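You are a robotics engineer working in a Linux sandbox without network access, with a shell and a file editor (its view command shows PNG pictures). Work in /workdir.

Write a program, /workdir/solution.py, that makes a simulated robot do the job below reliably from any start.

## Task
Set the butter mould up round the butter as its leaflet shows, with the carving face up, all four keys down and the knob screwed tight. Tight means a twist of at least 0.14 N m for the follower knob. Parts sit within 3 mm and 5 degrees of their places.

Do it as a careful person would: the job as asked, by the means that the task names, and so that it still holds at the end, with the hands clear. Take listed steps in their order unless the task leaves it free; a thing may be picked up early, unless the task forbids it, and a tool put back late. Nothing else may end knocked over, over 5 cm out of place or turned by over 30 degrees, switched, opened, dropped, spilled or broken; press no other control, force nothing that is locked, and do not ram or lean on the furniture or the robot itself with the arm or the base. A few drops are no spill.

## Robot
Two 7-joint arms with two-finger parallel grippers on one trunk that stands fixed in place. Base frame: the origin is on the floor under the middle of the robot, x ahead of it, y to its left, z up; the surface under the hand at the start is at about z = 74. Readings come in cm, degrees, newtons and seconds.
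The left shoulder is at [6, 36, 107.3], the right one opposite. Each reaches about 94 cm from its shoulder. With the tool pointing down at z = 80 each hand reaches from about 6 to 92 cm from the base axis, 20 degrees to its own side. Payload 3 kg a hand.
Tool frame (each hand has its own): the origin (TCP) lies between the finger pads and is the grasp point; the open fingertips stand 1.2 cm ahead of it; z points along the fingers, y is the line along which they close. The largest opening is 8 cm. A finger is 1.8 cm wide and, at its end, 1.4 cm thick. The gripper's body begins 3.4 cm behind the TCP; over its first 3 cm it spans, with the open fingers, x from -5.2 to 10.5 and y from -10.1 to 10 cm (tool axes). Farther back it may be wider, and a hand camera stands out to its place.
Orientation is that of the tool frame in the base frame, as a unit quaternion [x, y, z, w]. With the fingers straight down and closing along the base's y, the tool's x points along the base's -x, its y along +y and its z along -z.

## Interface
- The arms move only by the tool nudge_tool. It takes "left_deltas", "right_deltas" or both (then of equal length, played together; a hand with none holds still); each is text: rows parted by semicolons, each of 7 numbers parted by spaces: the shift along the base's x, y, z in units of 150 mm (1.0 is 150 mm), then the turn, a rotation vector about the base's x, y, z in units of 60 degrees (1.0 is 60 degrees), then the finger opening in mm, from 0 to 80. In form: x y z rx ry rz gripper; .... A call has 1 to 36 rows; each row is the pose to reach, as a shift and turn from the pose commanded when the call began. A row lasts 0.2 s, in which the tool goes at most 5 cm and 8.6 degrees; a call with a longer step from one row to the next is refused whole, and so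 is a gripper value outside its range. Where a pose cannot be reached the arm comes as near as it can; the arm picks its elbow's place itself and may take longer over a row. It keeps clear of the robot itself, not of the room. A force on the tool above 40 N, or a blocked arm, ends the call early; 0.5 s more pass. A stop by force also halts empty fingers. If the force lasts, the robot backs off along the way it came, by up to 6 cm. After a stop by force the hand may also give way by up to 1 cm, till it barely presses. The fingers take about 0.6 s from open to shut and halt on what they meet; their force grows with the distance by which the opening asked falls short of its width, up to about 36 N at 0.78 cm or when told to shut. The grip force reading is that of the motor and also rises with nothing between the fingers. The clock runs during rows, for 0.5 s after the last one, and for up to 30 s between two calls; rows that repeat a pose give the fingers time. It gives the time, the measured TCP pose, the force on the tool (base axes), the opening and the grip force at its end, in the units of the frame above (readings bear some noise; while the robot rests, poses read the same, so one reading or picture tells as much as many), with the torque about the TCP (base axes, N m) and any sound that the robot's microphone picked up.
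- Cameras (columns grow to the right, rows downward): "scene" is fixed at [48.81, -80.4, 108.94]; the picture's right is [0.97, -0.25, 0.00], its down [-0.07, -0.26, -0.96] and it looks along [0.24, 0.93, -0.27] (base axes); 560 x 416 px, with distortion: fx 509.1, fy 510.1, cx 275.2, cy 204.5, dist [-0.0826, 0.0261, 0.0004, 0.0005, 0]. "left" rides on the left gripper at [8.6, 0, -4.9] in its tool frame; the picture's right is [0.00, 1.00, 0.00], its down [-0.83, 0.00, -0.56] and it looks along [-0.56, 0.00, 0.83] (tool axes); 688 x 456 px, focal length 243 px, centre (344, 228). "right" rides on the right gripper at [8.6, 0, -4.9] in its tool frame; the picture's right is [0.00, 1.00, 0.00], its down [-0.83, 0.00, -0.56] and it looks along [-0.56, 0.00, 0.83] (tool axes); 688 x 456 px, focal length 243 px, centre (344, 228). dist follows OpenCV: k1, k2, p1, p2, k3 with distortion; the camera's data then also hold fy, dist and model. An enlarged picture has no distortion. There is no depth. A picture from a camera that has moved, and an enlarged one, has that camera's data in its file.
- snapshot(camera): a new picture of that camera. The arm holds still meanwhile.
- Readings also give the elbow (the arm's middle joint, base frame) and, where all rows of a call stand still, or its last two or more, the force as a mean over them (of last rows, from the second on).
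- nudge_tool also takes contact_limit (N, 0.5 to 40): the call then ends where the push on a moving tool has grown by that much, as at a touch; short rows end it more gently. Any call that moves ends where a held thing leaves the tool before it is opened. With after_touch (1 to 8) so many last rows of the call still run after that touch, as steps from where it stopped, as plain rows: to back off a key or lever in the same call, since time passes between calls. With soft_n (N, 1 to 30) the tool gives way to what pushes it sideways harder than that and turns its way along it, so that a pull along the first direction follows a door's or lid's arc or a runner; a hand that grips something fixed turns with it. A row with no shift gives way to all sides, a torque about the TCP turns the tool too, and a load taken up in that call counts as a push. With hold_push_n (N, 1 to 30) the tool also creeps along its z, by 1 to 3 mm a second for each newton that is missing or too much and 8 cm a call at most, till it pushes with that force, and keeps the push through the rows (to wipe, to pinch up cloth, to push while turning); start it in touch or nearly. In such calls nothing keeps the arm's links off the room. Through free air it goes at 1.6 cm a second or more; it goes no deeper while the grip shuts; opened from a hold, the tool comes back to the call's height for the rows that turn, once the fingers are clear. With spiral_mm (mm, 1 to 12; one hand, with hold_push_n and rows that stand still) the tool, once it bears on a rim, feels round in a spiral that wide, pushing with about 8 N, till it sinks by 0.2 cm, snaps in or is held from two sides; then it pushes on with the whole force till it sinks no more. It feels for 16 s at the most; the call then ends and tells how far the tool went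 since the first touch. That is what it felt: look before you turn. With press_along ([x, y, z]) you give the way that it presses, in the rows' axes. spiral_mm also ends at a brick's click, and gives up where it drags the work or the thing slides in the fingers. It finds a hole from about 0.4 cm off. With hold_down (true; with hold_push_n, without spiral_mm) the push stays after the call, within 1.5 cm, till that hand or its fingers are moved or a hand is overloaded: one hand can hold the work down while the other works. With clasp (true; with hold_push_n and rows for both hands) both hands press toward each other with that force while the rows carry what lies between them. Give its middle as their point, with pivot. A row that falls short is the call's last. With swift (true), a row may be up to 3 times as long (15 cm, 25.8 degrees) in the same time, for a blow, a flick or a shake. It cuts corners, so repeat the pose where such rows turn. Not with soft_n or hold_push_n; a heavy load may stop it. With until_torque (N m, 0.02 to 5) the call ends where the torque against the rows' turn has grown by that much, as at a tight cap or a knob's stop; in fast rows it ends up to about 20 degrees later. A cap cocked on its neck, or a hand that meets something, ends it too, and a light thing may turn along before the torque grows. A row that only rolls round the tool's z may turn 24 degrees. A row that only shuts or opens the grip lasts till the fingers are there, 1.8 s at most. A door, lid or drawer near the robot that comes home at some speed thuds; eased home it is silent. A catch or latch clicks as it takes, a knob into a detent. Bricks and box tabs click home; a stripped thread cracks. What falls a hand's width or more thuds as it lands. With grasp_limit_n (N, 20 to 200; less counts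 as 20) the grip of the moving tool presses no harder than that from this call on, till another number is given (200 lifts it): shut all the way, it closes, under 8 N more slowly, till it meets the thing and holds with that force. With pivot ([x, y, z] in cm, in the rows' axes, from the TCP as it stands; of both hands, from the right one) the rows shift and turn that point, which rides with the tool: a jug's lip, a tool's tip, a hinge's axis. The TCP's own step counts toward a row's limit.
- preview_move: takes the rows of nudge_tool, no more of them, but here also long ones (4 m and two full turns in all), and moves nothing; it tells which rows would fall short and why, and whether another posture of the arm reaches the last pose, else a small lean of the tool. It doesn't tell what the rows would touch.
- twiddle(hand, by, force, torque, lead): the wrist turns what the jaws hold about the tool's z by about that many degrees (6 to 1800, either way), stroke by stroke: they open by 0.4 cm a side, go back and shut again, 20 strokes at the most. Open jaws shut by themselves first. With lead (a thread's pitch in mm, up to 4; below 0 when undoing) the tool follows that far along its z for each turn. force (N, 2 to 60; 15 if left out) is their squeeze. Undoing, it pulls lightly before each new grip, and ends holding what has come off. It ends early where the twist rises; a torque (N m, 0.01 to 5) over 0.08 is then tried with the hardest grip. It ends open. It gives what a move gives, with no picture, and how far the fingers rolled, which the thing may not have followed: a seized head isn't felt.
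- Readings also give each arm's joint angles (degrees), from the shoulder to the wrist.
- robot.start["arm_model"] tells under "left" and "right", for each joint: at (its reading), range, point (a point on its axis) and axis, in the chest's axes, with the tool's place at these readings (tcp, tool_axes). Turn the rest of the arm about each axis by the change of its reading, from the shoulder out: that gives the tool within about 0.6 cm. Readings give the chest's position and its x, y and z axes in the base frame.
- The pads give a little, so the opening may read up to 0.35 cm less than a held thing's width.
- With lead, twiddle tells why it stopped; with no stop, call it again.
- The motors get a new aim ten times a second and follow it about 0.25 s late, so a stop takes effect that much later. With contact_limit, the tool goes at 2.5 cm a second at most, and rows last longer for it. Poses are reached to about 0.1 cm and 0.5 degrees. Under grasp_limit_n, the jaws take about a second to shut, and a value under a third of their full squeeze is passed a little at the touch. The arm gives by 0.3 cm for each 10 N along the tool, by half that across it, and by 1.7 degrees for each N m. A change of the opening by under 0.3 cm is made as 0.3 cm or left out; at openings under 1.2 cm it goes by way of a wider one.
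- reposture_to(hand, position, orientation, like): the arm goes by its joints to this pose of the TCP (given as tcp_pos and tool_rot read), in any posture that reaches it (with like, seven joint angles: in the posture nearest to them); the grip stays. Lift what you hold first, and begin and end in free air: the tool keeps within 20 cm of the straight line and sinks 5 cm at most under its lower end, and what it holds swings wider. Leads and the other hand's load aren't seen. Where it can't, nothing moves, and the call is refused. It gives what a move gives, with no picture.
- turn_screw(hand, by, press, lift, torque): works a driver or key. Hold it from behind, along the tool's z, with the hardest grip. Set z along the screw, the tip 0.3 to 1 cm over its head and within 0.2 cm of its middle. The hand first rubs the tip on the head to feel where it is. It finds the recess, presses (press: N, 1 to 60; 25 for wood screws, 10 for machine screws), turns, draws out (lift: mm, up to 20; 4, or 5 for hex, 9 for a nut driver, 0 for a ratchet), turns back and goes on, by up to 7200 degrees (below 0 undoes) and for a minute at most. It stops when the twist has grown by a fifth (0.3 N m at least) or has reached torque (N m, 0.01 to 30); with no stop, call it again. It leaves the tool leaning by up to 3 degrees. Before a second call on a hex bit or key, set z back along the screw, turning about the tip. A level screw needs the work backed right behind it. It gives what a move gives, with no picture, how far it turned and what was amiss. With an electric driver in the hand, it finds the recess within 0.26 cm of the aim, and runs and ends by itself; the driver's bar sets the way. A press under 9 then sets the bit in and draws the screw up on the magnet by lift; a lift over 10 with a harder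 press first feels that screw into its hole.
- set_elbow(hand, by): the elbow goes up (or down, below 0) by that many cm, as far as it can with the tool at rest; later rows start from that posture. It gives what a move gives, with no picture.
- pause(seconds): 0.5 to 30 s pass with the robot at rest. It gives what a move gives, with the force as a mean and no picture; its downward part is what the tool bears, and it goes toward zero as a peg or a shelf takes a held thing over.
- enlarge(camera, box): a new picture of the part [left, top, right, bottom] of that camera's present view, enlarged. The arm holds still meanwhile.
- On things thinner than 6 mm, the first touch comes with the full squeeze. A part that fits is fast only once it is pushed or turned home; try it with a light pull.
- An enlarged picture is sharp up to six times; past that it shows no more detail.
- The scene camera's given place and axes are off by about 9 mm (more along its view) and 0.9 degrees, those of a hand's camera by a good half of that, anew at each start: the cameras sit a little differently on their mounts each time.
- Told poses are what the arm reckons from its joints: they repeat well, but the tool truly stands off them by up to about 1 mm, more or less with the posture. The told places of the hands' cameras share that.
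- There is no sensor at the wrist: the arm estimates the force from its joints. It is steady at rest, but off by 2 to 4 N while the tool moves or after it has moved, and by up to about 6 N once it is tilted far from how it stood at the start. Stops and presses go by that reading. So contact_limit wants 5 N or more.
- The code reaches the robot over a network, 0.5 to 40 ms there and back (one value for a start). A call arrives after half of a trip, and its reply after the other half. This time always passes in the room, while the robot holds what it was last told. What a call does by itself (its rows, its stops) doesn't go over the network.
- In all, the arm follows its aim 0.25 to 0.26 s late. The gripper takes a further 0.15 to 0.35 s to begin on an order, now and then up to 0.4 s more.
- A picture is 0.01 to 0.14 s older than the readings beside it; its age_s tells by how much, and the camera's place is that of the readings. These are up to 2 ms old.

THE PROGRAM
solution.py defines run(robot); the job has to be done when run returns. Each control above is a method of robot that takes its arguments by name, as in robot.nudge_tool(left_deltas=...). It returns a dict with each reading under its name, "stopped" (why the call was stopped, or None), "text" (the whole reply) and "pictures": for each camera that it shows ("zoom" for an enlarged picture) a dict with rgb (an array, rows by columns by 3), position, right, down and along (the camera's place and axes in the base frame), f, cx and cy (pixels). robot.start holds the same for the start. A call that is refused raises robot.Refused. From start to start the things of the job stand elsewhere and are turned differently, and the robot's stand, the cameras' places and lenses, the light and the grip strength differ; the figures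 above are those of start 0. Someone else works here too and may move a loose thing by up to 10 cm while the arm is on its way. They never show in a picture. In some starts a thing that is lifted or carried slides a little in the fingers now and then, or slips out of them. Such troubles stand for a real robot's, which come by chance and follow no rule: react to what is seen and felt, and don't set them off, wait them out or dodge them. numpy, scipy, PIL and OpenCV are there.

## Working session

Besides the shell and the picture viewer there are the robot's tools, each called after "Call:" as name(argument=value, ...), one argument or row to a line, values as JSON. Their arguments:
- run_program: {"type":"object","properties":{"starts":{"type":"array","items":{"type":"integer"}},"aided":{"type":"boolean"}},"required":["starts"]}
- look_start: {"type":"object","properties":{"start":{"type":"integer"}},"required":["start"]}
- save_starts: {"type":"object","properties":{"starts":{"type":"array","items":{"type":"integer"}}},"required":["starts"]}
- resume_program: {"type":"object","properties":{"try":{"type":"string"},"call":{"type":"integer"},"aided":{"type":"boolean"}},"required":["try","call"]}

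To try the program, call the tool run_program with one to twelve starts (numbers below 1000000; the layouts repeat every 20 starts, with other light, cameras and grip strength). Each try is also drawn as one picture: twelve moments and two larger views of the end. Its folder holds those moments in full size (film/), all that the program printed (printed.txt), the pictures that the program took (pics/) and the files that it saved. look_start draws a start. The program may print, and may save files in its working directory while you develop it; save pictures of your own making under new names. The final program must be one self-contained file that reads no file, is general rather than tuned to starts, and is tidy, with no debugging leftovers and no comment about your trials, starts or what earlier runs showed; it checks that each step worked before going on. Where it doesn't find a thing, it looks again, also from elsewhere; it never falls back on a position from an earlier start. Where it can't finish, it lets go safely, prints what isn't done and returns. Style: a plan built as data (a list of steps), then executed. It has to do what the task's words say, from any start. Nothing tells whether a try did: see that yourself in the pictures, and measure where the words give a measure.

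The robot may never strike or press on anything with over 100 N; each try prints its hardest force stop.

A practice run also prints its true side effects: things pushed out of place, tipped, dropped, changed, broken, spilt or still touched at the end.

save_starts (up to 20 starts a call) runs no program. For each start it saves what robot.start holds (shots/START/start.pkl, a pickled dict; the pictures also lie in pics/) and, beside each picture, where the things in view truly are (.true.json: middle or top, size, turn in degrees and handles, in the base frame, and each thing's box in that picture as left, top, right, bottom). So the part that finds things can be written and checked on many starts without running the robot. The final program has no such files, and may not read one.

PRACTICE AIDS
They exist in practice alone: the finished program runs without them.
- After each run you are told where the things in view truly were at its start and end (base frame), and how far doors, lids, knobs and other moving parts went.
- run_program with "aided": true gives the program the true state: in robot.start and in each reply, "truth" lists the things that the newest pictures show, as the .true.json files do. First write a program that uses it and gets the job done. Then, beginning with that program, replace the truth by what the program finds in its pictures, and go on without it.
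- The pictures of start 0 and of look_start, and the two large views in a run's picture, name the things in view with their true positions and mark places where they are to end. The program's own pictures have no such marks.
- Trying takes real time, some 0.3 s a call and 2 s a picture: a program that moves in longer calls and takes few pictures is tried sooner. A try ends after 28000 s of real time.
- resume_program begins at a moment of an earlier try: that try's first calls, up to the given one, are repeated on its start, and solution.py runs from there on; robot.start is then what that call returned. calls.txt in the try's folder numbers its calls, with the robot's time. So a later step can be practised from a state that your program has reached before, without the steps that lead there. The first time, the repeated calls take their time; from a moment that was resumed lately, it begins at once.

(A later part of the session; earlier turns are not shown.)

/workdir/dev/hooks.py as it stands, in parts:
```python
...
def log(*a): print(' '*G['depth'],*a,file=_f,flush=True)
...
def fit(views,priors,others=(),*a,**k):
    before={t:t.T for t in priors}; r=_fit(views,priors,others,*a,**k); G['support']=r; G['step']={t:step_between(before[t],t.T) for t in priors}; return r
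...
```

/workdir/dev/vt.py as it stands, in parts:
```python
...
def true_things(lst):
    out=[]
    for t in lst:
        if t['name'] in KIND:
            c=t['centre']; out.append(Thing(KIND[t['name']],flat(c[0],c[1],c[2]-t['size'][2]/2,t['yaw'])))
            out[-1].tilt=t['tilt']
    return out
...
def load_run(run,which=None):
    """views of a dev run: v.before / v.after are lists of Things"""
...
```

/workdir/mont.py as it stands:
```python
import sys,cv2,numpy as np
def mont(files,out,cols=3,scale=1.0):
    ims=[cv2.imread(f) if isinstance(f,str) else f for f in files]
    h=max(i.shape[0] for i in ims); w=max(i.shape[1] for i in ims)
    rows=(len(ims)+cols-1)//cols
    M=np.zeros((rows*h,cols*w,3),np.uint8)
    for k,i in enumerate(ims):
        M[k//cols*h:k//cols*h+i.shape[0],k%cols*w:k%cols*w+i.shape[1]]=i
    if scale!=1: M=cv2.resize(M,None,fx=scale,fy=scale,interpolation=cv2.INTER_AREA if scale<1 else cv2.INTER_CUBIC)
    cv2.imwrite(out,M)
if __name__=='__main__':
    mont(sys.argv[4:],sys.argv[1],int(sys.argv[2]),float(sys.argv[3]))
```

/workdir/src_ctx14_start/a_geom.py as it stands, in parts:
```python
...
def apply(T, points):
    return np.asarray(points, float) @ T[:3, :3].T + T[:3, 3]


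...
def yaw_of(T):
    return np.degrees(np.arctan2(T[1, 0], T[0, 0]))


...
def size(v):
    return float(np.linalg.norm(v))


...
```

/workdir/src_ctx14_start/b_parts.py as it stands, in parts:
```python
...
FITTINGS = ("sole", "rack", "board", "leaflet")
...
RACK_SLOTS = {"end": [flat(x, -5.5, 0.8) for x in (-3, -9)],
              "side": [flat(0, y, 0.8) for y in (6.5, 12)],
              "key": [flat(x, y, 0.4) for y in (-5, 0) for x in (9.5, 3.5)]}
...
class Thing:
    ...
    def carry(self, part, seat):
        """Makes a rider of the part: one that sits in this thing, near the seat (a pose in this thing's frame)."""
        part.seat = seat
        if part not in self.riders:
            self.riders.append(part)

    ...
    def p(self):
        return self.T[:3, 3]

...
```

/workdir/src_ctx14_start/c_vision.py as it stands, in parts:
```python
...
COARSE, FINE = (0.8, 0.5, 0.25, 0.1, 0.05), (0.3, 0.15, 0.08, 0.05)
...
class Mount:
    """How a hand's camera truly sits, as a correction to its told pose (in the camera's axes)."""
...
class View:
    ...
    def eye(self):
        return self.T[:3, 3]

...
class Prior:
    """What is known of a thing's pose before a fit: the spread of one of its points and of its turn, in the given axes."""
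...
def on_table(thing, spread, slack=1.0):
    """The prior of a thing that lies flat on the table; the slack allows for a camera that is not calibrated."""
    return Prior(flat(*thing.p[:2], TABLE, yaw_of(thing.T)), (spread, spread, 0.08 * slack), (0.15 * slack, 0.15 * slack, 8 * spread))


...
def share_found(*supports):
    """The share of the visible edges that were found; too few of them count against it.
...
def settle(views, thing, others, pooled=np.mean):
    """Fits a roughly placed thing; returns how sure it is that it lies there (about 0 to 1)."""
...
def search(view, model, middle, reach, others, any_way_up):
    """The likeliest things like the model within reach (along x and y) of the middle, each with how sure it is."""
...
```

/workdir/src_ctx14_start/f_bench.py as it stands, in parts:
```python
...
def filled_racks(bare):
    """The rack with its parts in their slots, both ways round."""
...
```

```bash
cd /workdir && cat src/c_vision.py
```

```text
# ---------------------------------------------------------------- seeing

COARSE, FINE = (0.8, 0.5, 0.25, 0.1, 0.05), (0.3, 0.15, 0.08, 0.05)
SURE, PLAINLY_THERE = 0.68, 0.82
GAMMA = 2.2


class Mount:
    """How a hand's camera truly sits, as a correction to its told pose (in the camera's axes)."""

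    def __init__(self):
        self.error, self.known = np.zeros(6), False


class View:
    """One picture of a hand's camera; the blockers are the robot's own parts that may be in it."""

    def __init__(self, picture, mount, blockers):
        axes = Rotation.from_matrix(np.array([picture[k] for k in ("right", "down", "along")]).T).as_matrix()
        self.told = pose(picture["position"], axes)
        self.f, self.middle = picture["f"], np.array([picture["cx"], picture["cy"]]) - 0.5
        self.rgb = np.asarray(picture["rgb"])[..., :3]
        self.smooth = cv2.GaussianBlur(self.rgb.astype(np.float32), (0, 0), 0.8)
        self.mount, self.blockers = mount, blockers
        self.error = np.zeros(6)

    @property
    def T(self):
        return self.told @ moved(np.eye(4), self.mount.error + self.error)

    @property
    def eye(self):
        return self.T[:3, 3]

    def project(self, points):
        q = apply(inv(self.T), points)
        return q[..., :2] / np.maximum(q[..., 2:], 0.1) * self.f + self.middle

    def shows(self, points, others=(), margin=4):
        """Which points are in the picture and behind neither the fingers nor the other things."""
        pixels = self.project(points)
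        seen = np.all((pixels > margin) & (pixels < np.array(self.rgb.shape[1::-1]) - 1 - margin), axis=1)
        for blockers, grown in ((bodies(others), 0.0), (self.blockers, 0.15)):
            for shape, T in blockers:
                seen[seen] = ~shape.hides(apply(inv(T), self.eye), apply(inv(T), points[seen]), grown)
        return seen

    def edge_points(self, thing, others=()):
        index = thing.shape.outline(apply(inv(thing.T), self.eye))
        return index[self.shows(apply(thing.T, thing.shape.points[index]), [t for t in others if t is not thing])]

    def mean_hue(self, name, points):
        """Not a number where too few of the points show."""
        u, v = self.project(points[self.shows(points)]).round().astype(int).T
        return hue_of(self.smooth[v, u], name).mean() if len(u) > 3 else np.nan

    def across(self, points, tangents):
        """Pixels of edge points, and the unit normals of their edges in the picture."""
        pixels = self.project(points)
        along = unit(self.project(points + 0.01 * tangents) - pixels)
        return pixels, along[..., ::-1] * [-1, 1]

    def edge_strength(self, pixels, normals, reach):
        """Offsets along the normals, how much of an edge lies at each (0 to 1), and how steeply the light changes there."""
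        offsets = np.arange(-reach - 1, reach + 1.01, 0.5)
        line = pixels[:, None] + offsets[:, None] * normals[:, None]
        colours = 0
        for aside in (-2.0, 0.0, 2.0):
            at = (line + aside * (normals[:, ::-1] * [1, -1])[:, None]).astype(np.float32)
            colours = colours + cv2.remap(self.smooth, at[..., 0], at[..., 1], cv2.INTER_LINEAR,
                                          borderMode=cv2.BORDER_REPLICATE) / 3
        level = cv2.blur(colours, (13, 1))[:, 1:-1] + 12
        strength = np.linalg.norm(contrast((colours[:, 2:] - colours[:, :-2]) / level), axis=-1)
        return offsets[1:-1], strength, strength * level.mean(-1) * (colours[:, 1:-1].mean(-1) + 1) ** (GAMMA - 1)


def contrast(change):
    """Relative changes of red, green and blue as one of brightness and two of hue, which count more."""
    return change @ np.array([[0.4, 2.0, 0.0], [0.4, -2.0, -1.0], [0.2, 0.0, 1.0]], np.float32)


def match_edges(view, thing, index, tolerance):
    """For each edge point the likeliest edge of the picture: its pixel, normal and weight."""
    points = apply(thing.T, thing.shape.points[index])
    pixels, normals = view.across(points, thing.shape.tangents[index] @ thing.T[:3, :3].T)
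    scale = view.f / np.linalg.norm(points - view.eye, axis=1)
    sigma = np.maximum(tolerance * scale, 1.2)
    offsets, strength, steepness = view.edge_strength(pixels, normals, min(40, np.ceil(2.5 * sigma.max())))
    before, here, after = strength[:, :-2], strength[:, 1:-1], strength[:, 2:]
    merit = (here >= before) * (here > after) * here ** 2 / (here ** 2 + 0.05 ** 2) * here ** 0.25
    merit = merit * np.exp(-0.5 * (offsets[1:-1] / sigma[:, None]) ** 2)
    k = (np.arange(len(index)), merit.argmax(1))
    a, b, c = [np.log(steepness[k[0], k[1] + i] + 1e-9) for i in range(3)]
    offset = offsets[1:-1][k[1]] + np.clip(0.25 * (a - c) / np.minimum(a - 2 * b + c, -1e-9), -1, 1)
    weight = here[k] ** 2 / (here[k] ** 2 + 0.04 ** 2) * (merit[k] > 0.01)
    return pixels + offset[:, None] * normals, normals, weight * thing.shape.weights[index], sigma


class Prior:
    """What is known of a thing's pose before a fit: the spread of one of its points and of its turn, in the given axes."""

    def __init__(self, T, shift, turn, axes=np.eye(3), pivot=None):
        self.T = T
        lever = np.zeros((3, 3)) if pivot is None else np.radians(np.cross(np.eye(3), pivot - T[:3, 3])).T
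        frame = np.block([[axes.T, axes.T @ lever], [np.zeros((3, 3)), axes.T]])
        self.information = frame.T @ np.diag(np.r_[np.broadcast_to(shift, 3), np.broadcast_to(turn, 3)] ** -2.0) @ frame


def on_table(thing, spread, slack=1.0):
    """The prior of a thing that lies flat on the table; the slack allows for a camera that is not calibrated."""
    return Prior(flat(*thing.p[:2], TABLE, yaw_of(thing.T)), (spread, spread, 0.08 * slack), (0.15 * slack, 0.15 * slack, 8 * spread))


def loosely_at(thing, shift, turn):
    """The prior of a part; the knob is round, so that no picture tells how it is turned about its axis."""
    return Prior(thing.T, shift, (turn, turn, 0.01 if thing.kind == "knob" else turn), thing.T[:3, :3])


def seated(rider, carrier):
    seat = carrier.T @ rider.seat
    return Prior(seat, *PLAY[rider.kind], seat[:3, :3])


def fit(views, priors, others=(), tolerances=FINE, calibrate=False):
    """Moves the things (the keys of priors, with their riders) until their edges lie on those of the pictures.

    With several views each may shift by the arm's error; with calibrate the cameras' mounts are fitted too.
    Once those are known, the riders may move within their play.
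    Returns for each thing and rider how many of its visible edge points were found, and their number.
    """
    carriers = {t: carrier for carrier in priors for t in [carrier] + carrier.riders}
    scene = list(carriers) + [t for t in others if t not in carriers]
    spreads = {v: np.repeat([0.04, 0.06], 3) for v in views if len(views) > 1}
    spreads.update({v.mount: np.repeat([0.5, 0.6], 3) for v in views if calibrate})
    for stage, tolerance in enumerate(tolerances):
        playing = [t for t in carriers if t not in priors and views[0].mount.known and tolerance <= 0.5]
        if stage % 2 == 0:
            visible = {(v, t): v.edge_points(t, scene) for v in views for t in carriers}
        for _ in range(2):
            matches = [(v, t, i) + match_edges(v, t, i, tolerance) for (v, t), i in visible.items() if len(i)]
            for _ in range(3):
                support = fit_step(matches, carriers, {t: seated(t, carriers[t]) for t in playing} | priors, spreads)
    return support


def fit_step(matches, carriers, priors, spreads):
    slot = {x: slice(6 * i, 6 * i + 6) for i, x in enumerate(list(priors) + list(spreads))}
    H, g = np.zeros((6 * len(slot),) * 2), np.zeros(6 * len(slot))
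    support = {t: np.zeros(2) for t in carriers}
    for view, thing, index, pixels, normals, weight, sigma in matches:
        T = view.T
        points = apply(thing.T, thing.shape.points[index])
        q = apply(inv(T), points)
        miss = np.sum((pixels - view.project(points)) * normals, 1)
        pull = np.c_[normals, -np.sum(normals * q[:, :2], 1) / q[:, 2]] * view.f / q[:, 2:]
        push = pull @ T[:3, :3].T
        J = np.zeros((len(index), len(g)))
        for x in (thing, carriers[thing]):
            if x in slot:
                J[:, slot[x]] = np.c_[push, np.radians(np.cross(points - x.p, push))]
        for x in (view, view.mount):
            if x in slot:
                J[:, slot[x]] = -np.c_[pull, np.radians(np.cross(q, pull))]
        w = weight / (1 + (miss / (0.6 * sigma)) ** 2) ** 2 / np.maximum(sigma, 1.5) ** 2
        H += J.T @ (J * w[:, None])
        g += J.T @ (w * miss)
        support[thing] += np.sum(weight * (np.abs(miss) < 0.9 * sigma)), thing.shape.weights[index].sum()
    for thing, prior in priors.items():
        H[slot[thing], slot[thing]] += prior.information
        g[slot[thing]] += prior.information @ step_between(thing.T, prior.T)
    for x, spread in spreads.items():
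        H[slot[x], slot[x]] += np.diag(spread ** -2.0)
        g[slot[x]] -= x.error / spread ** 2
    step = np.linalg.solve(H, g)
    for thing in priors:
        thing.move_to(moved(thing.T, step[slot[thing]]))
    for x in spreads:
        x.error = x.error + step[slot[x]]
    return support


def share_found(*supports):
    """The share of the visible edges that were found; too few of them count against it.

    Of several things the worst are left out, up to a third of the edges, since they may be off their places.
    """
    supports = np.array(sorted(supports, key=lambda support: support[0] / max(support[1], 1e-6)))
    hits, count = supports[np.cumsum(supports[:, 1]) >= supports[:, 1].sum() / 3].sum(0)
    return hits / max(count, 20.0)


def hue_of(rgb, name):
    r, g, b = np.moveaxis(np.log(rgb + 4), -1, 0)
    blue = np.clip(b - r, -0.3, 0.2)
    return {"red": r - g - 0.6 * (g - b), "yellow": g - b - 1.6 * np.maximum(r - g, 0), "blue": blue,
            "dark": -g, "dark brown": -g - 2 * blue, "white": np.minimum(r, b)}[name]


def onto_level(points, eye, z):
    """Where the rays from the eye through the points meet the level z."""
    return eye + (points - eye) * ((z - eye[2]) / np.minimum(points[..., 2:] - eye[2], -0.1))


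def patch_probes(kind, T, eye):
    """Points that the eye sees within the thing's coloured patch, and points just around it."""
    patch = apply(T, KINDS[kind].patch)
    ring = onto_level(patch, eye, patch[:, 2].mean())
    ring = ring[ConvexHull(ring[:, :2], qhull_options="QJ").vertices]
    ring = np.vstack([ring, ring[:1]])
    run = np.r_[0, np.cumsum(np.linalg.norm(np.diff(ring, axis=0), axis=1))]
    ring = np.array([np.interp(np.linspace(0, run[-1], 16, endpoint=False), run, c) for c in ring.T]).T
    outward = unit(np.cross(np.roll(ring, -1, 0) - np.roll(ring, 1, 0), Z))
    return ring + (ring.mean(0) - ring) * np.tile([0.3, 0.6], 8)[:, None], ring + 0.8 * outward


def hue_merit(picture, kind, T):
    """From -1 to 1: how well the hue of a thing that lies so stands out from what is around it.

    A side and the back of the plate are coloured like the table; they only must not be blue.
    """
    inside, around = patch_probes(kind, T, picture.eye)
    if kind == "side" or kind == "plate" and tilt_of(T) > 60:
        return np.clip(-picture.mean_hue("blue", inside) / 0.3, -1, 0.85)
    hue = KINDS[kind].hue
    return np.clip((picture.mean_hue(hue, inside) - picture.mean_hue(hue, around)) / KINDS[kind].contrast, -1, 1)


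class Overhead:
    """A view redrawn as a map of a part of the table, in which a shape can be slid about."""

    CELL, STRIDE, MARGIN, DIRECTIONS = 0.2, 0.4, 16.0, 12

    def __init__(self, view, middle, reach, known):
        self.view, self.eye, self.middle = view, view.eye, np.r_[middle[:2], TABLE]
        self.shifts = [np.arange(-r, r + 0.01, self.STRIDE) for r in reach]
        self.half = np.add(reach, self.MARGIN)
        xs, ys = [np.arange(-half, half, self.CELL) for half in self.half]
        grid = self.middle + xs[:, None, None] * X + ys[None, :, None] * Y
        pixels = view.project(grid).astype(np.float32)
        detail = max(0.8, 0.4 * self.CELL * view.f / size(self.middle - self.eye))
        picture = cv2.GaussianBlur(view.rgb.astype(np.float32), (0, 0), detail)
        self.rgb = cv2.remap(picture, pixels[..., 0], pixels[..., 1], cv2.INTER_LINEAR, borderMode=cv2.BORDER_REPLICATE)
        coarse = grid[::3, ::3]
        seen = view.shows(coarse.reshape(-1, 3)).reshape(coarse.shape[:2])
        self.seen = seen.repeat(3, 0).repeat(3, 1)[:len(xs), :len(ys)]
        level = cv2.blur(self.rgb, (5, 5)) + 12
        dx, dy = [contrast(np.gradient(self.rgb, axis=k) / level) for k in (0, 1)]
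        angles = np.arange(self.DIRECTIONS) * np.pi / self.DIRECTIONS
        change = np.array([np.linalg.norm(dx * float(np.cos(a)) + dy * float(np.sin(a)), axis=-1) for a in angles])
        change = np.maximum(change - 1.5 * np.roll(change, self.DIRECTIONS // 2, 0), 0)
        edges = np.array([cv2.blur(cv2.dilate(c / (c + 0.05), np.ones((3, 3))), (3, 3)) for c in change])
        self.edges = np.where(self.seen & ~self.explained(known), edges, 0.2).astype(np.float32)
        self.hues = {}

    def cells(self, points, k, shifts):
        """The map's rows (k = 0) or columns in which the points show, for each of their shifts along that axis."""
        scale = (TABLE - self.eye[2]) / np.minimum(points[:, 2:] - self.eye[2], -0.1)
        at = self.eye[k] + (points[:, k:k + 1] + shifts - self.eye[k]) * scale - self.middle[k] + self.half[k]
        return np.clip(at / self.CELL + 0.5, 0, self.seen.shape[k] - 1).astype(int)

    def directions(self, points, tangents):
        along = onto_level(points + 0.01 * tangents, self.eye, 0) - onto_level(points, self.eye, 0)
        return np.round(np.arctan2(along[:, 0], -along[:, 1]) * self.DIRECTIONS / np.pi).astype(int) % self.DIRECTIONS

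    def explained(self, known):
        """For each direction, the cells that hold an edge of a known thing."""
        taken = np.zeros((self.DIRECTIONS,) + self.seen.shape, bool)
        for thing in known:
            index = self.view.edge_points(thing, known)
            points = apply(thing.T, thing.shape.points[index])
            direction = self.directions(points, thing.shape.tangents[index] @ thing.T[:3, :3].T)
            taken[direction, self.cells(points, 0, 0)[:, 0], self.cells(points, 1, 0)[:, 0]] = True
        return maximum_filter(taken, (3, 5, 5), mode=("wrap", "nearest", "nearest"))

    def gather(self, maps, which, points):
        """The mean of the maps at the points, for every shift of the points."""
        rows, columns = [self.cells(points, k, self.shifts[k]) for k in (0, 1)]
        return sum(maps[w][a][:, b] for w, a, b in zip(which, rows, columns)) / len(points)

    def mean_hue(self, name, points):
        if name not in self.hues:
            hue = hue_of(self.rgb, name)
            self.hues[name] = np.where(self.seen, hue, np.median(hue))
        return self.gather(self.hues, [name] * len(points), points)

    def candidates(self, model, any_way_up):
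        """Yields a score and a pose for the best places of a thing like the model, as if it lay on the table."""
        shape, rests, heights = KINDS[model.kind].shape, KINDS[model.kind].rests, (0,)
        if model.riders:
            shape, rests = model.shape_with_riders(), [(rot(Z, yaw_of(model.T) - 45), 90)]
        elif any_way_up:
            rests, heights = [rest for rest in ANY_WAY_UP if abs(rest[0][2, 0]) * shape.half[0] < 5.0], (1, 7)
        for (rest, headings), height in itertools.product(rests, heights):
            poses, best, which = [], -np.inf, 0
            for yaw in np.arange(0, headings, np.clip(45 / shape.radius, 3, 15)):
                R = rot(Z, yaw) @ rest
                T = resting(shape, R, self.middle + height * Z)
                index = shape.outline(apply(inv(T), self.eye))
                low = apply(T, shape.points[index])[:, 2] < TABLE + height + 10
                share = np.cumsum(shape.weights[index] * np.where(low, 1, 0.01))
                index = index[np.searchsorted(share, np.linspace(0, share[-1], 70, endpoint=False))]
                points = apply(T, shape.points[index])
                score = self.gather(self.edges, self.directions(points, shape.tangents[index] @ R.T), points)
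                score += 0.25 * hue_merit(self, model.kind, T)
                best, which = np.maximum(score, best), np.where(score > best, len(poses), which)
                poses.append(T)
            for i, j in np.argwhere(best == maximum_filter(best, 5)):
                T = shifted(poses[which[i, j]], (self.shifts[0][i], self.shifts[1][j], 0))
                centre = apply(T, shape.centre)
                yield best[i, j] - 0.02 * any_way_up * centre[2], shifted(T, onto_level(centre, self.eye, centre[2] - height) - centre)


def raised_onto(thing, eye, others):
    """The pose of a thing on the table, moved toward the eye until it lies on whatever stands there."""
    shifts = np.arange(10, -0.1, -0.2)[:, None] * (eye - thing.centre) / (eye[2] - thing.centre[2])
    feet = np.r_[thing.centre[:2], TABLE - 0.01] + shifts
    inside = np.any([feet[:, 2] < TABLE] + [t.shape.distance(apply(inv(t.T), feet)) < 0 for t in others], axis=0)
    return shifted(thing.T, shifts[inside.argmax()])


def settle(views, thing, others, pooled=np.mean):
    """Fits a roughly placed thing; returns how sure it is that it lies there (about 0 to 1)."""
    slack = 1.0 if views[0].mount.known else 8.0
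    prior = on_table(thing, 1.5, slack) if thing.kind in FITTINGS else Prior(thing.T, (1.5, 1.5, 0.8), (8, 8, 15))
    share = share_found(*fit(views, {thing: prior}, others, COARSE).values())
    merits = [merit for merit in (hue_merit(v, thing.kind, thing.T) for v in views) if np.isfinite(merit)]
    hue = 1.0 if thing.riders else pooled(merits or 0.0)
    others, inner = [t for t in others if t is not thing], apply(thing.T, thing.shape.inner)
    clash = np.any([inner[:, 2] < TABLE] + [t.shape.distance(apply(inv(t.T), inner)) < 0 for t in others], axis=0)
    height = lowest(bodies([thing])) - TABLE
    unreal = max(0.0, clearance(bodies([thing]), bodies(others), height) - 1.0, -height - 0.5)
    return 0.75 * share + 0.25 * hue - 0.5 * max(0.0, clash.mean() - 0.3) - 0.1 * unreal


def refine(views, thing, others):
    """Like settle, for close views, in one of which the hue has to stand out.

    Where the fit stays poor it begins again from a little aside, or with the thing turned over.
    """
    toward_eye, length = unit(views[0].eye - thing.centre), np.eye(3)[np.argmax(thing.shape.half)]
    changes = [(0 * X, np.eye(3))] + [(s * 0.8 * d, np.eye(3)) for d in (X, Y, toward_eye, 2 * toward_eye) for s in (-1, 1)]
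    if thing.kind not in FITTINGS:
        changes += [(0 * X, rot(length, roll) @ rot(X, flip)) for roll in (0, 90, 30, -30, 60, -60) for flip in (0, 180)][1:]
    sureness, best = -np.inf, thing.T
    for _ in range(2):
        start = best
        for aside, turn in changes:
            if sureness < PLAINLY_THERE:
                thing.move_to(shifted(start, aside) @ pose(thing.shape.centre, turn) @ pose(-thing.shape.centre))
                sureness, best = max((sureness, best), (settle(views, thing, others, np.max), thing.T), key=lambda result: result[0])
    thing.move_to(best)
    return sureness


def search(view, model, middle, reach, others, any_way_up):
    """The likeliest things like the model within reach (along x and y) of the middle, each with how sure it is."""
    found = Overhead(view, middle, reach, others).candidates(model, any_way_up)
    results, twins = [], [t for t in others if t.kind == model.kind]
    for _, T in sorted(found, key=lambda candidate: -candidate[0])[:4 if model.riders else 30 if any_way_up else 8]:
        thing = model.copy_at(T)
        if model.kind not in FITTINGS:
            thing.T = raised_onto(thing, view.eye, others)
        sureness = settle([view], thing, others)
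        if all(size(thing.centre - t.centre) > 1 for t in twins):
            results.append((sureness, thing))
    return sorted(results, key=lambda result: -result[0])
```

```bash
cd /workdir && cat dev/vt.py; cat dev/show.py; python3 dev/show.py 079_start223 0r 2r 3r 4r
```

```text
import sys,pickle,time,glob
sys.path.insert(0,'/workdir')
for f in sorted(glob.glob('/workdir/src/[a-g]_*.py')): exec(compile(open(f).read(),f,'exec'))
from mont import mont
np.set_printoptions(precision=3,suppress=True,linewidth=170)
KIND={'mould sole':'sole','mould end':'end','mould side':'side','mould key':'key','carved print plate':'plate','butter block':'butter','mould follower':'follower','follower knob':'knob','mould rack':'rack','mould parts board':'board','mould leaflet':'leaflet'}
TR=pickle.load(open('/workdir/truths.pkl','rb'))
def true_things(lst):
    out=[]
    for t in lst:
        if t['name'] in KIND:
            c=t['centre']; out.append(Thing(KIND[t['name']],flat(c[0],c[1],c[2]-t['size'][2]/2,t['yaw'])))
            out[-1].tilt=t['tilt']
    return out
def draw(v,things,scale=1,others=(),gain=1.0):
    im=cv2.resize(np.clip(255*(v.rgb[...,::-1]/255.)**(1/gain),0,255).astype(np.uint8),None,fx=scale,fy=scale,interpolation=cv2.INTER_CUBIC)
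    for t in things:
        i=v.edge_points(t,list(things)+list(others))
        for p in v.project(apply(t.T,t.shape.points[i])):
            q=(p+0.5)*scale-0.5
            cv2.circle(im,(int(q[0]*16),int(q[1]*16)),14,(0,255,0),-1,cv2.LINE_AA,4)
    return im
def load_views(path,mounts):
    out=[]
    for l in pickle.load(open(path,'rb')):
        h=l['cam']
        if h=='scene': continue
        v=View(l['pic'],mounts[h],fingers(pose(*l['poses'][h]),l['gaps'][h])); v.tag=l['tag']; v.hand=h; v.log=l; out.append(v)
    return out

def start_views(s):
    d=pickle.load(open(f'/workdir/shots/{s}/start.pkl','rb'))
    return [View(d['pictures'][h],Mount(),fingers(pose(d[h+'_tcp_pos'],Rotation.from_quat(d[h+'_tool_rot']).as_matrix()),8)) for h in('left','right')]

def load_log(path,mounts=None):
    mounts=mounts or {'left':Mount(),'right':Mount()}
    out=[]
    for l in pickle.load(open(path,'rb')):
        T=l['told']; pic=dict(right=T[:3,0],down=T[:3,1],along=T[:3,2],position=T[:3,3],f=l['f'],cx=l['middle'][0]+0.5,cy=l['middle'][1]+0.5,rgb=l['rgb'])
        v=View(pic,mounts[l['hand']],fingers(l['tool'],l['gap'])+[(PALM,backed(l['tool'],0.3))]+gripper(l['otool'],l['ogap'])); v.tag=l['tag']; v.hand=l['hand']; v.log=l; out.append(v)
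    return out

def load_run(run,which=None):
    """views of a dev run: v.before / v.after are lists of Things"""
    path=glob.glob('/workdir/runs/%s*/log.pkl'%run)[0]; out={}
    with open(path,'rb') as f:
        while True:
            try: l=pickle.load(f)
            except EOFError: break
            if which is not None and l['tag'] not in which: continue
            T=l['told']; m=Mount(); m.error=l['mount']; m.known=bool(np.any(m.error))
            pic=dict(right=T[:3,0],down=T[:3,1],along=T[:3,2],position=T[:3,3],f=l['f'],cx=l['middle'][0]+0.5,cy=l['middle'][1]+0.5,rgb=cv2.imdecode(l['rgb'],1))
            v=View(pic,m,fingers(l['tool'],l['gap'])+[(PALM,backed(l['tool'],0.3))]+gripper(l['otool'],l['ogap'])); v.log=l; v.n=l['tag']
            v.before=[Thing(k,T) for k,T in l['before']]; v.after=[Thing(k,T) for k,T in l['after']]; out[l['tag']]=v
    return out

class Fake:
    def __init__(s,n=0): s.start=pickle.load(open(f'/workdir/shots/{n}/start.pkl','rb'))
def job_from(things,n=0):
    j=Job(Fake(n)); j.things=things; return j
# usage: show.py RUN n[b|r][:x0,y0,x1,y1] ...  -> v/show.png  (b: before, r: raw)
exec(open('/workdir/dev/vt.py').read())
import re
specs=[re.match(r'(\d+)([br]?)(?::(.*))?',a).groups() for a in sys.argv[2:]]
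vs=load_run(sys.argv[1],[int(s[0]) for s in specs]); ims=[]
for n,m,box_ in specs:
    v=vs[int(n)]; th=[] if m=='r' else v.before if m=='b' else v.after
    sc=1
    if box_: b=[int(x) for x in box_.split(',')]; sc=min(688/(b[2]-b[0]),456/(b[3]-b[1]))
    im=draw(v,th,sc)
    if box_: im=im[int(b[1]*sc):int(b[3]*sc),int(b[0]*sc):int(b[2]*sc)]
    c=np.zeros((456,688,3),np.uint8); im=im[:456,:688]; c[:im.shape[0],:im.shape[1]]=im
    cv2.putText(c,n+m,(5,20),0,0.7,(0,255,255),2); ims.append(c)
while len(ims)%2 and len(ims)>1: ims.append(0*ims[0])
cv2.imwrite('/workdir/v/show.png',np.vstack([np.hstack(ims[i:i+2]) for i in range(0,len(ims),2)]))
```

View /workdir/v/show.png

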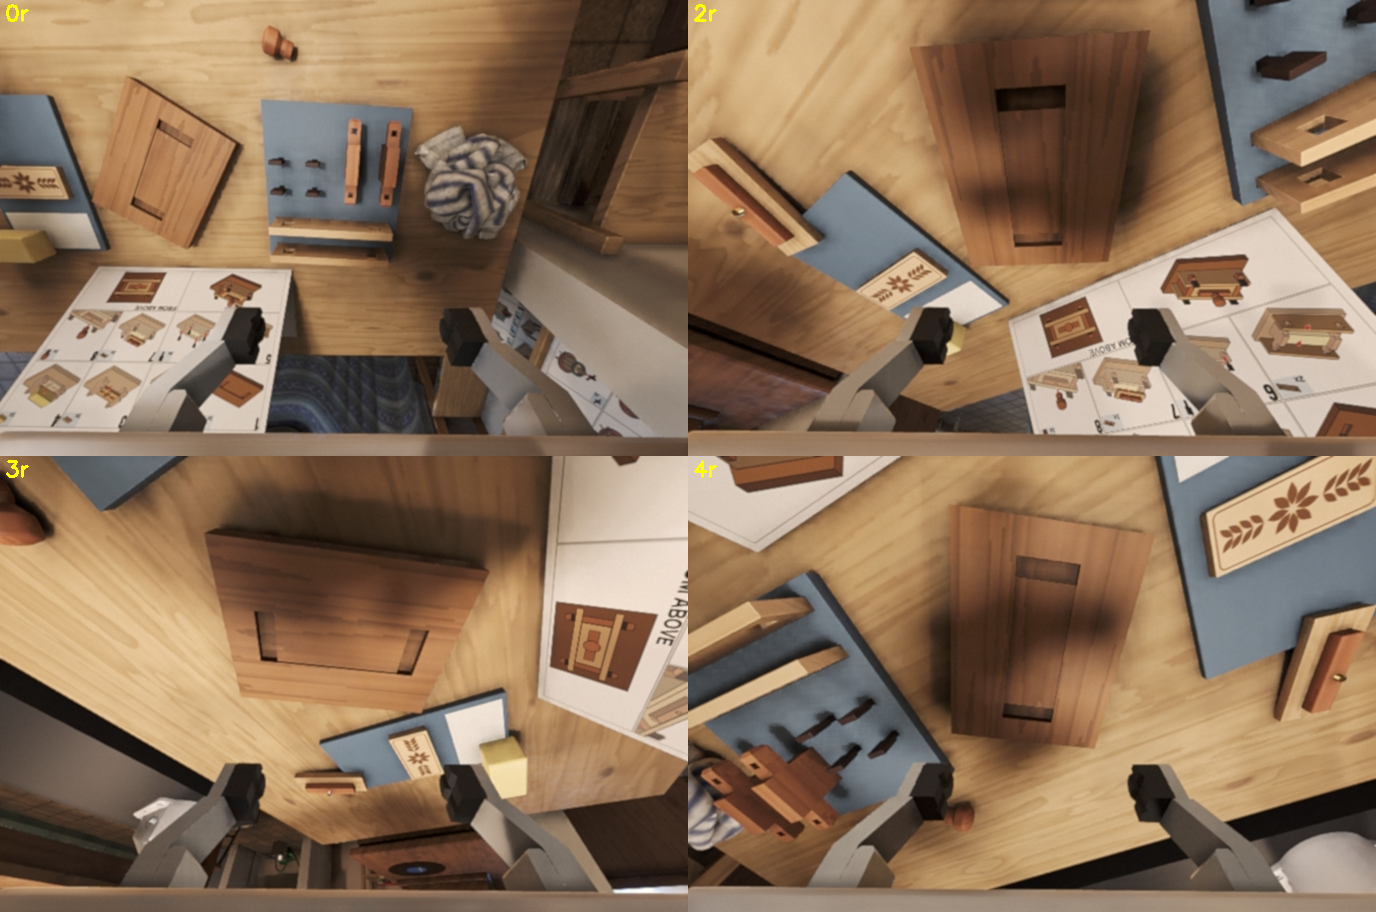

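```bash
cd /workdir && grep -n "rack" src/b_parts.py src/g_job.py | cut -c1-220; grep -h "^ *calibrate" runs/07[0-9]*/log.txt | awk '{print $3,$4,$5,$6,$7,$8,$9}' | tr -d '[]' | awk '{for(i=1;i<=6;i++){s[i]+=$i*$i; if($i*$i>m[i])m[i]=$i*$i};n++} END{for(i=1;i<=6;i++)printf "%.2f/%.2f ",sqrt(s[i]/n),sqrt(m[i]); print n}'; grep -h "best_in rack" runs/0[67]*/log.txt | awk '{print $3}' | sort -n | uniq -c | tr '\n' ' '
```

```text
src/b_parts.py:85:    "rack": Kind(Shape([box(12.5, 14.5, (0, 1.8))], 0.8), "blue", 0.3),
src/b_parts.py:97:FITTINGS = ("sole", "rack", "board", "leaflet")
src/b_parts.py:99:# Where the parts stand in their rack, and where they belong on the sole.
src/g_job.py:150:            beneath = [t for t in self.things if t.kind in ("rack", "sole") and clearance(bodies([part]), bodies([t])) < 0.3]
src/g_job.py:447:        """A part of that kind that is not fitted yet: one that has left the rack first, unless no hand could take it."""
0.28/0.63 0.32/0.86 0.53/1.20 0.33/1.05 0.34/0.84 0.30/0.89 88
      3 0.44       1 0.45       8 0.47      12 0.48       4 0.49       1 0.50       1 0.51       3 0.52       3 0.53       1 0.54       2 0.55       3 0.56       3 0.57       1 0.58       1 0.65       1 0.69       1 0.70       3 0.71       4 0.74       2 0.75       1 0.76       2 0.77       2 0.79       2 0.81       6 0.84       4 0.85       4 0.86      10 0.87       9 0.88      13 0.89      11 0.90      11 0.91       5 0.92       3 0.93       2 0.94       1 0.95       4 0.96 
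```

```bash
cd /workdir && export OMP_NUM_THREADS=1 OPENBLAS_NUM_THREADS=1 && cat > v/t223.py <<'E'
exec(open('/workdir/dev/vt.py').read())
vs=load_run('079_start223',range(0,5))
truth=true_things(vs[0].log['truth'] or vs[1].log['truth'])
print([(t.kind,t.p.round(1)) for t in truth if t.kind in FITTINGS])
v=vs[0]
res=search(v,Thing('rack',np.eye(4)),np.r_[66,0.6*v.eye[1]],(32,36),[],False)
for s,b in res:
    print('%.2f'%s,b.p.round(1),round(yaw_of(b.T)),[('%.2f'%settle([v],r,[]),r.p.round(1),round(yaw_of(r.T))) for r in filled_racks(b)])
# calibrate with truth
m=Mount()
views=[vs[i] for i in (0,2,3,4)]
for x in views: x.mount=m; x.error=np.zeros(6)
fit_=[t for t in truth if t.kind in FITTINGS[:3]]
pri={t:Prior(t.T,0.05,0.3) for t in fit_}
sup=fit(views,pri,truth,(1.2,0.8)+COARSE,calibrate=True); print(m.error,{t.kind:s for t,s in sup.items()})
E
python3 v/t223.py; sed -n 70,125p src/b_parts.py; sed -n 40,75p runs/079_start223/log.txt | cut -c1-120 | grep -c .
```

```text
[('sole', array([64.2, -6.3, 74. ])), ('rack', array([67.5, 24.4, 74. ])), ('board', array([ 65.9, -32.2,  73.9]))]
0.68 [66.8 27.6 74.2] 177 [('0.49', array([66.8, 27.6, 74.3]), 177), ('0.46', array([66.8, 27.5, 74.1]), -3)]
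0.67 [66.5 22.9 74.2] 177 [('0.48', array([66.5, 22.7, 74.2]), 177), ('0.46', array([66.6, 23.4, 74.1]), -3)]
0.66 [68.5 25.1 72.9] 87 [('0.18', array([68.5, 25. , 72.8]), 87), ('0.69', array([68.5, 25.1, 73. ]), -93)]
0.61 [63.7 27.7 74. ] 177 [('0.46', array([63.5, 27.8, 74.5]), 177), ('0.42', array([63.9, 27.7, 74. ]), -3)]
0.51 [61.5 27.8 74. ] 177 [('0.45', array([61.5, 27.9, 74.2]), 176), ('0.43', array([61.6, 27.9, 74. ]), -3)]
0.50 [62.  25.5 73. ] 87 [('0.44', array([61.9, 25.3, 73.8]), 86), ('0.28', array([62.2, 25.4, 72.9]), -93)]
0.49 [65.3 25.3 73. ] 87 [('0.22', array([65.6, 25.1, 72.9]), 87), ('0.33', array([64.8, 25.3, 73.1]), -94)]
0.46 [63.7 25.4 73. ] 87 [('0.44', array([63.5, 25.1, 73.7]), 87), ('0.39', array([63.1, 25.4, 72.9]), -93)]
[-0.286 -0.156 -1.149  0.584 -0.565 -0.008] {'sole': array([ 962.722, 1373.   ]), 'rack': array([261.833, 279.   ]), 'board': array([370.539, 406.   ])}


class Kind:
    """What a sort of thing is like: its shape, the hue that sets a patch of it off, and how it may rest.

    A rest is an orientation, and the range of headings (from that one on) over which it looks different.
    """

    def __init__(self, shape, hue, contrast, patch=None, rests=(UPRIGHT,)):
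        self.shape, self.hue, self.contrast, self.rests = shape, hue, contrast, rests
        self.patch = shape.corners if patch is None else patch


KINDS = {
    "sole": Kind(sole_shape(), "red", 0.08),
    "rack": Kind(Shape([box(12.5, 14.5, (0, 1.8))], 0.8), "blue", 0.3),
    "board": Kind(Shape([box(9, 14.5, (0, 1.2))], 0.8), "blue", 0.3),
    "leaflet": Kind(leaflet_shape(), "white", 0.25, corners(21, (0, 2), (0, 4)), [(rot(Z, -130), 80)]),
    "end": Kind(end_shape(), "red", 0.15, corners(0.9, 3, (0, 7.4)), [UPRIGHT, (rot(Y, 90), 360)]),
    "side": Kind(side_shape(), "red", 0.15, rests=[UPRIGHT, (rot(X, 90), 360)]),
    "key": Kind(key_shape(), "dark brown", 0.6, corners(1.1, 0.4, (2.8, 5.6)), [UPRIGHT, (rot(X, 90), 360), (rot(Y, 82), 360)]),
    "plate": Kind(plate_shape(), "dark", 0.25, corners(6, 1, 1.15 + np.array([0, 0.01]))),
    "butter": Kind(butter_shape(), "yellow", 0.2),
    "follower": Kind(follower_shape(), "red", 0.12, corners(5, 1.1, (1.05, 2.4))),
    "knob": Kind(knob_shape(), "red", 0.15, rests=[(np.eye(3), 1), (rot(X, 85), 360), (rot(X, 180), 1)]),
}

FITTINGS = ("sole", "rack", "board", "leaflet")

# Where the parts stand in their rack, and where they belong on the sole.
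RACK_SLOTS = {"end": [flat(x, -5.5, 0.8) for x in (-3, -9)],
              "side": [flat(0, y, 0.8) for y in (6.5, 12)],
              "key": [flat(x, y, 0.4) for y in (-5, 0) for x in (9.5, 3.5)]}
PLACES = {"end": [flat(x, 0, 1.8) for x in (-7.9, 7.9)],
          "plate": [flat(0, 0, 2.5)],
          "butter": [flat(0, 0, 3.7)],
          "side": [flat(0, y, 2.8) for y in (-3.72, 3.72)],
          "key": [flat(x, y, 5.2) for x in (-7.9, 7.9) for y in (-4.89, 4.89)],
          "follower": [flat(0, 0, 7.9)],
          "knob": [flat(0, 0, 10.5)]}

# How far a part may shift and turn in its seat, along and about its own axes.
PLAY = {"end": ((0.03, 0.03, 0.01), (0.1, 1.5, 0.3)),
        "plate": ((0.07, 0.07, 0.01), (0.05, 0.05, 0.7)),
        "butter": ((0.12, 0.12, 0.02), (0.05, 0.05, 1.0)),
        "side": ((0.12, 0.06, 0.01), (1.0, 0.05, 0.3)),
        "key": ((0.1, 0.1, 0.02), (4.0, 4.0, 2.0)),
        "follower": ((0.1, 0.1, 0.04), (0.2, 0.2, 1.0)),
        "knob": ((0.12, 0.12, 0.05), (0.5, 0.5, 0.01))}


class Thing:
    def __init__(self, kind, T):
        self.kind, self.shape, self.T = kind, KINDS[kind].shape, T
        self.riders, self.seat = [], None

36
```

```bash
cd /workdir && export OMP_NUM_THREADS=1 OPENBLAS_NUM_THREADS=1 && cat > v/t223b.py <<'E'
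exec(open('/workdir/dev/vt.py').read())
import os
def cal(run,tags):
    vs=load_run(run,tags); views=[vs[i] for i in tags]
    things=[t for t in views[1].before]
    rack=[t for t in things if t.kind=='rack'][0]
    for t in things:
        if t.kind in RACK_SLOTS: rack.carry(t,min(RACK_SLOTS[t.kind],key=lambda S:size(apply(rack.T,S[:3,3])-t.p)))
    m=Mount()
    for x in views: x.mount=m; x.error=np.zeros(6)
    priors={t:on_table(t,1.0) for t in things if t.kind in FITTINGS[:3]}
    fit(views,priors,things,(1.2,0.8)+COARSE,calibrate=True)
    out=[]
    for v in views[-3:]:
        s=fit([v],{t:Prior(t.T,1e-3,1e-3) for t in priors},things,(0.1,))
        out.append('%.2f'%share_found(*s.values())+(' '+' '.join('%s%.0f/%.0f'%(t.kind[:2],*x) for t,x in s.items() if x[1]>0) if '-v' in sys.argv else ''))
    print(run,m.error.round(2),out,flush=True)
if __name__=='__main__':
  if '-v' in sys.argv:
    vs=load_run('079_start223',range(0,60)); print([(i,v.log['hand'][0],len(v.before)) for i,v in vs.items()])
E
python3 v/t223b.py -v
```

```text
[(0, 'l', 0), (1, 'r', 0), (2, 'l', 11), (3, 'l', 11), (4, 'l', 11), (5, 'l', 11), (6, 'l', 11), (7, 'l', 11), (8, 'r', 11), (9, 'l', 11), (10, 'l', 11), (11, 'l', 11), (12, 'l', 11), (13, 'l', 11), (14, 'r', 11), (15, 'l', 11), (16, 'l', 11), (17, 'l', 0), (18, 'r', 0), (19, 'l', 11), (20, 'l', 11), (21, 'l', 11), (22, 'l', 11), (23, 'l', 11), (24, 'l', 11), (25, 'l', 11), (26, 'l', 11), (27, 'r', 11), (28, 'l', 11), (29, 'l', 11), (30, 'l', 11), (31, 'l', 11), (32, 'l', 11), (33, 'l', 11), (34, 'l', 11), (35, 'l', 11), (36, 'l', 11), (37, 'r', 11), (38, 'l', 11), (39, 'l', 11), (40, 'l', 11), (41, 'l', 11), (42, 'l', 0), (43, 'r', 0), (44, 'l', 11), (45, 'l', 11), (46, 'l', 11), (47, 'l', 11), (48, 'l', 11), (49, 'l', 11), (50, 'r',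 11), (51, 'l', 11), (52, 'l', 11), (53, 'l', 11), (54, 'l', 11), (55, 'l', 11), (56, 'r', 11), (57, 'l', 11), (58, 'l', 11), (59, 'l', 11)]
```

```bash
cd /workdir && export OMP_NUM_THREADS=1 OPENBLAS_NUM_THREADS=1 && cat >> v/t223b.py <<'E'
    cal('079_start223',[17,19,20,21]); cal('079_start223',[0,2,3,4])
  else:
    for d in sorted(glob.glob('/workdir/runs/07[0-49]*'))[int(sys.argv[1])::2]:
        r=os.path.basename(d)
        try:
            cal(r,[0,2,3,4]); cal(r,[1,5,6,7])
        except Exception as e: print(r,'x')
E
python3 v/t223b.py -v | tail -2; (python3 v/t223b.py 0 > v/c0.txt & python3 v/t223b.py 1 > v/c1.txt; wait); cat v/c0.txt v/c1.txt | grep -v " x" | python3 -c "
import sys,re
R=[]
for l in sys.stdin:
    s=[float(x) for x in re.findall(r\"'([0-9.]+)'\",l)]; R.append((min(s),l.split()[0][:3]+l.split()[0][9:],s))
R.sort(); print(len(R)); print(R[:22])"
```

```text
079_start223 [-0.13  0.1  -1.    0.71 -0.54 -0.27] ['0.59 ra55/57 si49/63 si51/66 ke4/5 ke49/60 ke10/17 so112/323 bo98/137', '0.75 ra1/21 so253/340 bo101/138', '0.52 ra70/88 en87/204 en90/177 si19/108 si11/69 ke18/61 ke21/62 ke11/62 ke5/62 so135/325 bo70/79']
079_start223 [-0.66 -0.29 -1.04  0.4   0.45 -0.94] ['0.59 ra4/44 en3/42 en13/61 si9/93 si7/122 so207/311 bo101/136', '0.77 ra2/30 si9/55 si6/117 so234/312 bo114/142', '0.40 ra12/102 en28/186 en34/138 si11/112 si25/149 ke9/62 ke14/63 ke1/47 ke13/62 so220/325 bo69/79']
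86
[(0.26, '079223', [0.26, 0.36, 0.32]), (0.4, '079223', [0.59, 0.77, 0.4]), (0.72, '070161', [0.82, 0.72, 0.86]), (0.72, '071161', [0.82, 0.72, 0.86]), (0.72, '079221', [0.78, 0.72, 0.85]), (0.73, '071181', [0.81, 0.73, 0.86]), (0.74, '073181', [0.8, 0.74, 0.87]), (0.74, '079220', [0.74, 0.78, 0.82]), (0.76, '073188', [0.81, 0.76, 0.85]), (0.76, '074204', [0.81, 0.76, 0.89]), (0.77, '070182', [0.84, 0.77, 0.85]), (0.77, '070194', [0.82, 0.77, 0.83]), (0.77, '071184', [0.84, 0.77, 0.88]), (0.78, '072194', [0.82, 0.78, 0.85]), (0.78, '074188', [0.82, 0.78, 0.85]), (0.78, '079188', [0.82, 0.78, 0.85]), (0.79, '070175', [0.83, 0.79, 0.86]), (0.79, '071180', [0.79, 0.79, 0.85]), (0.79, '071188', [0.81, 0.79, 0.85]), (0.79, '072180', [0.79, 0.82, 0.86]), (0.79, '073180', [0.8, 0.79, 0.83]), (0.79, '073200', [0.82, 0.79, 0.85])]
```

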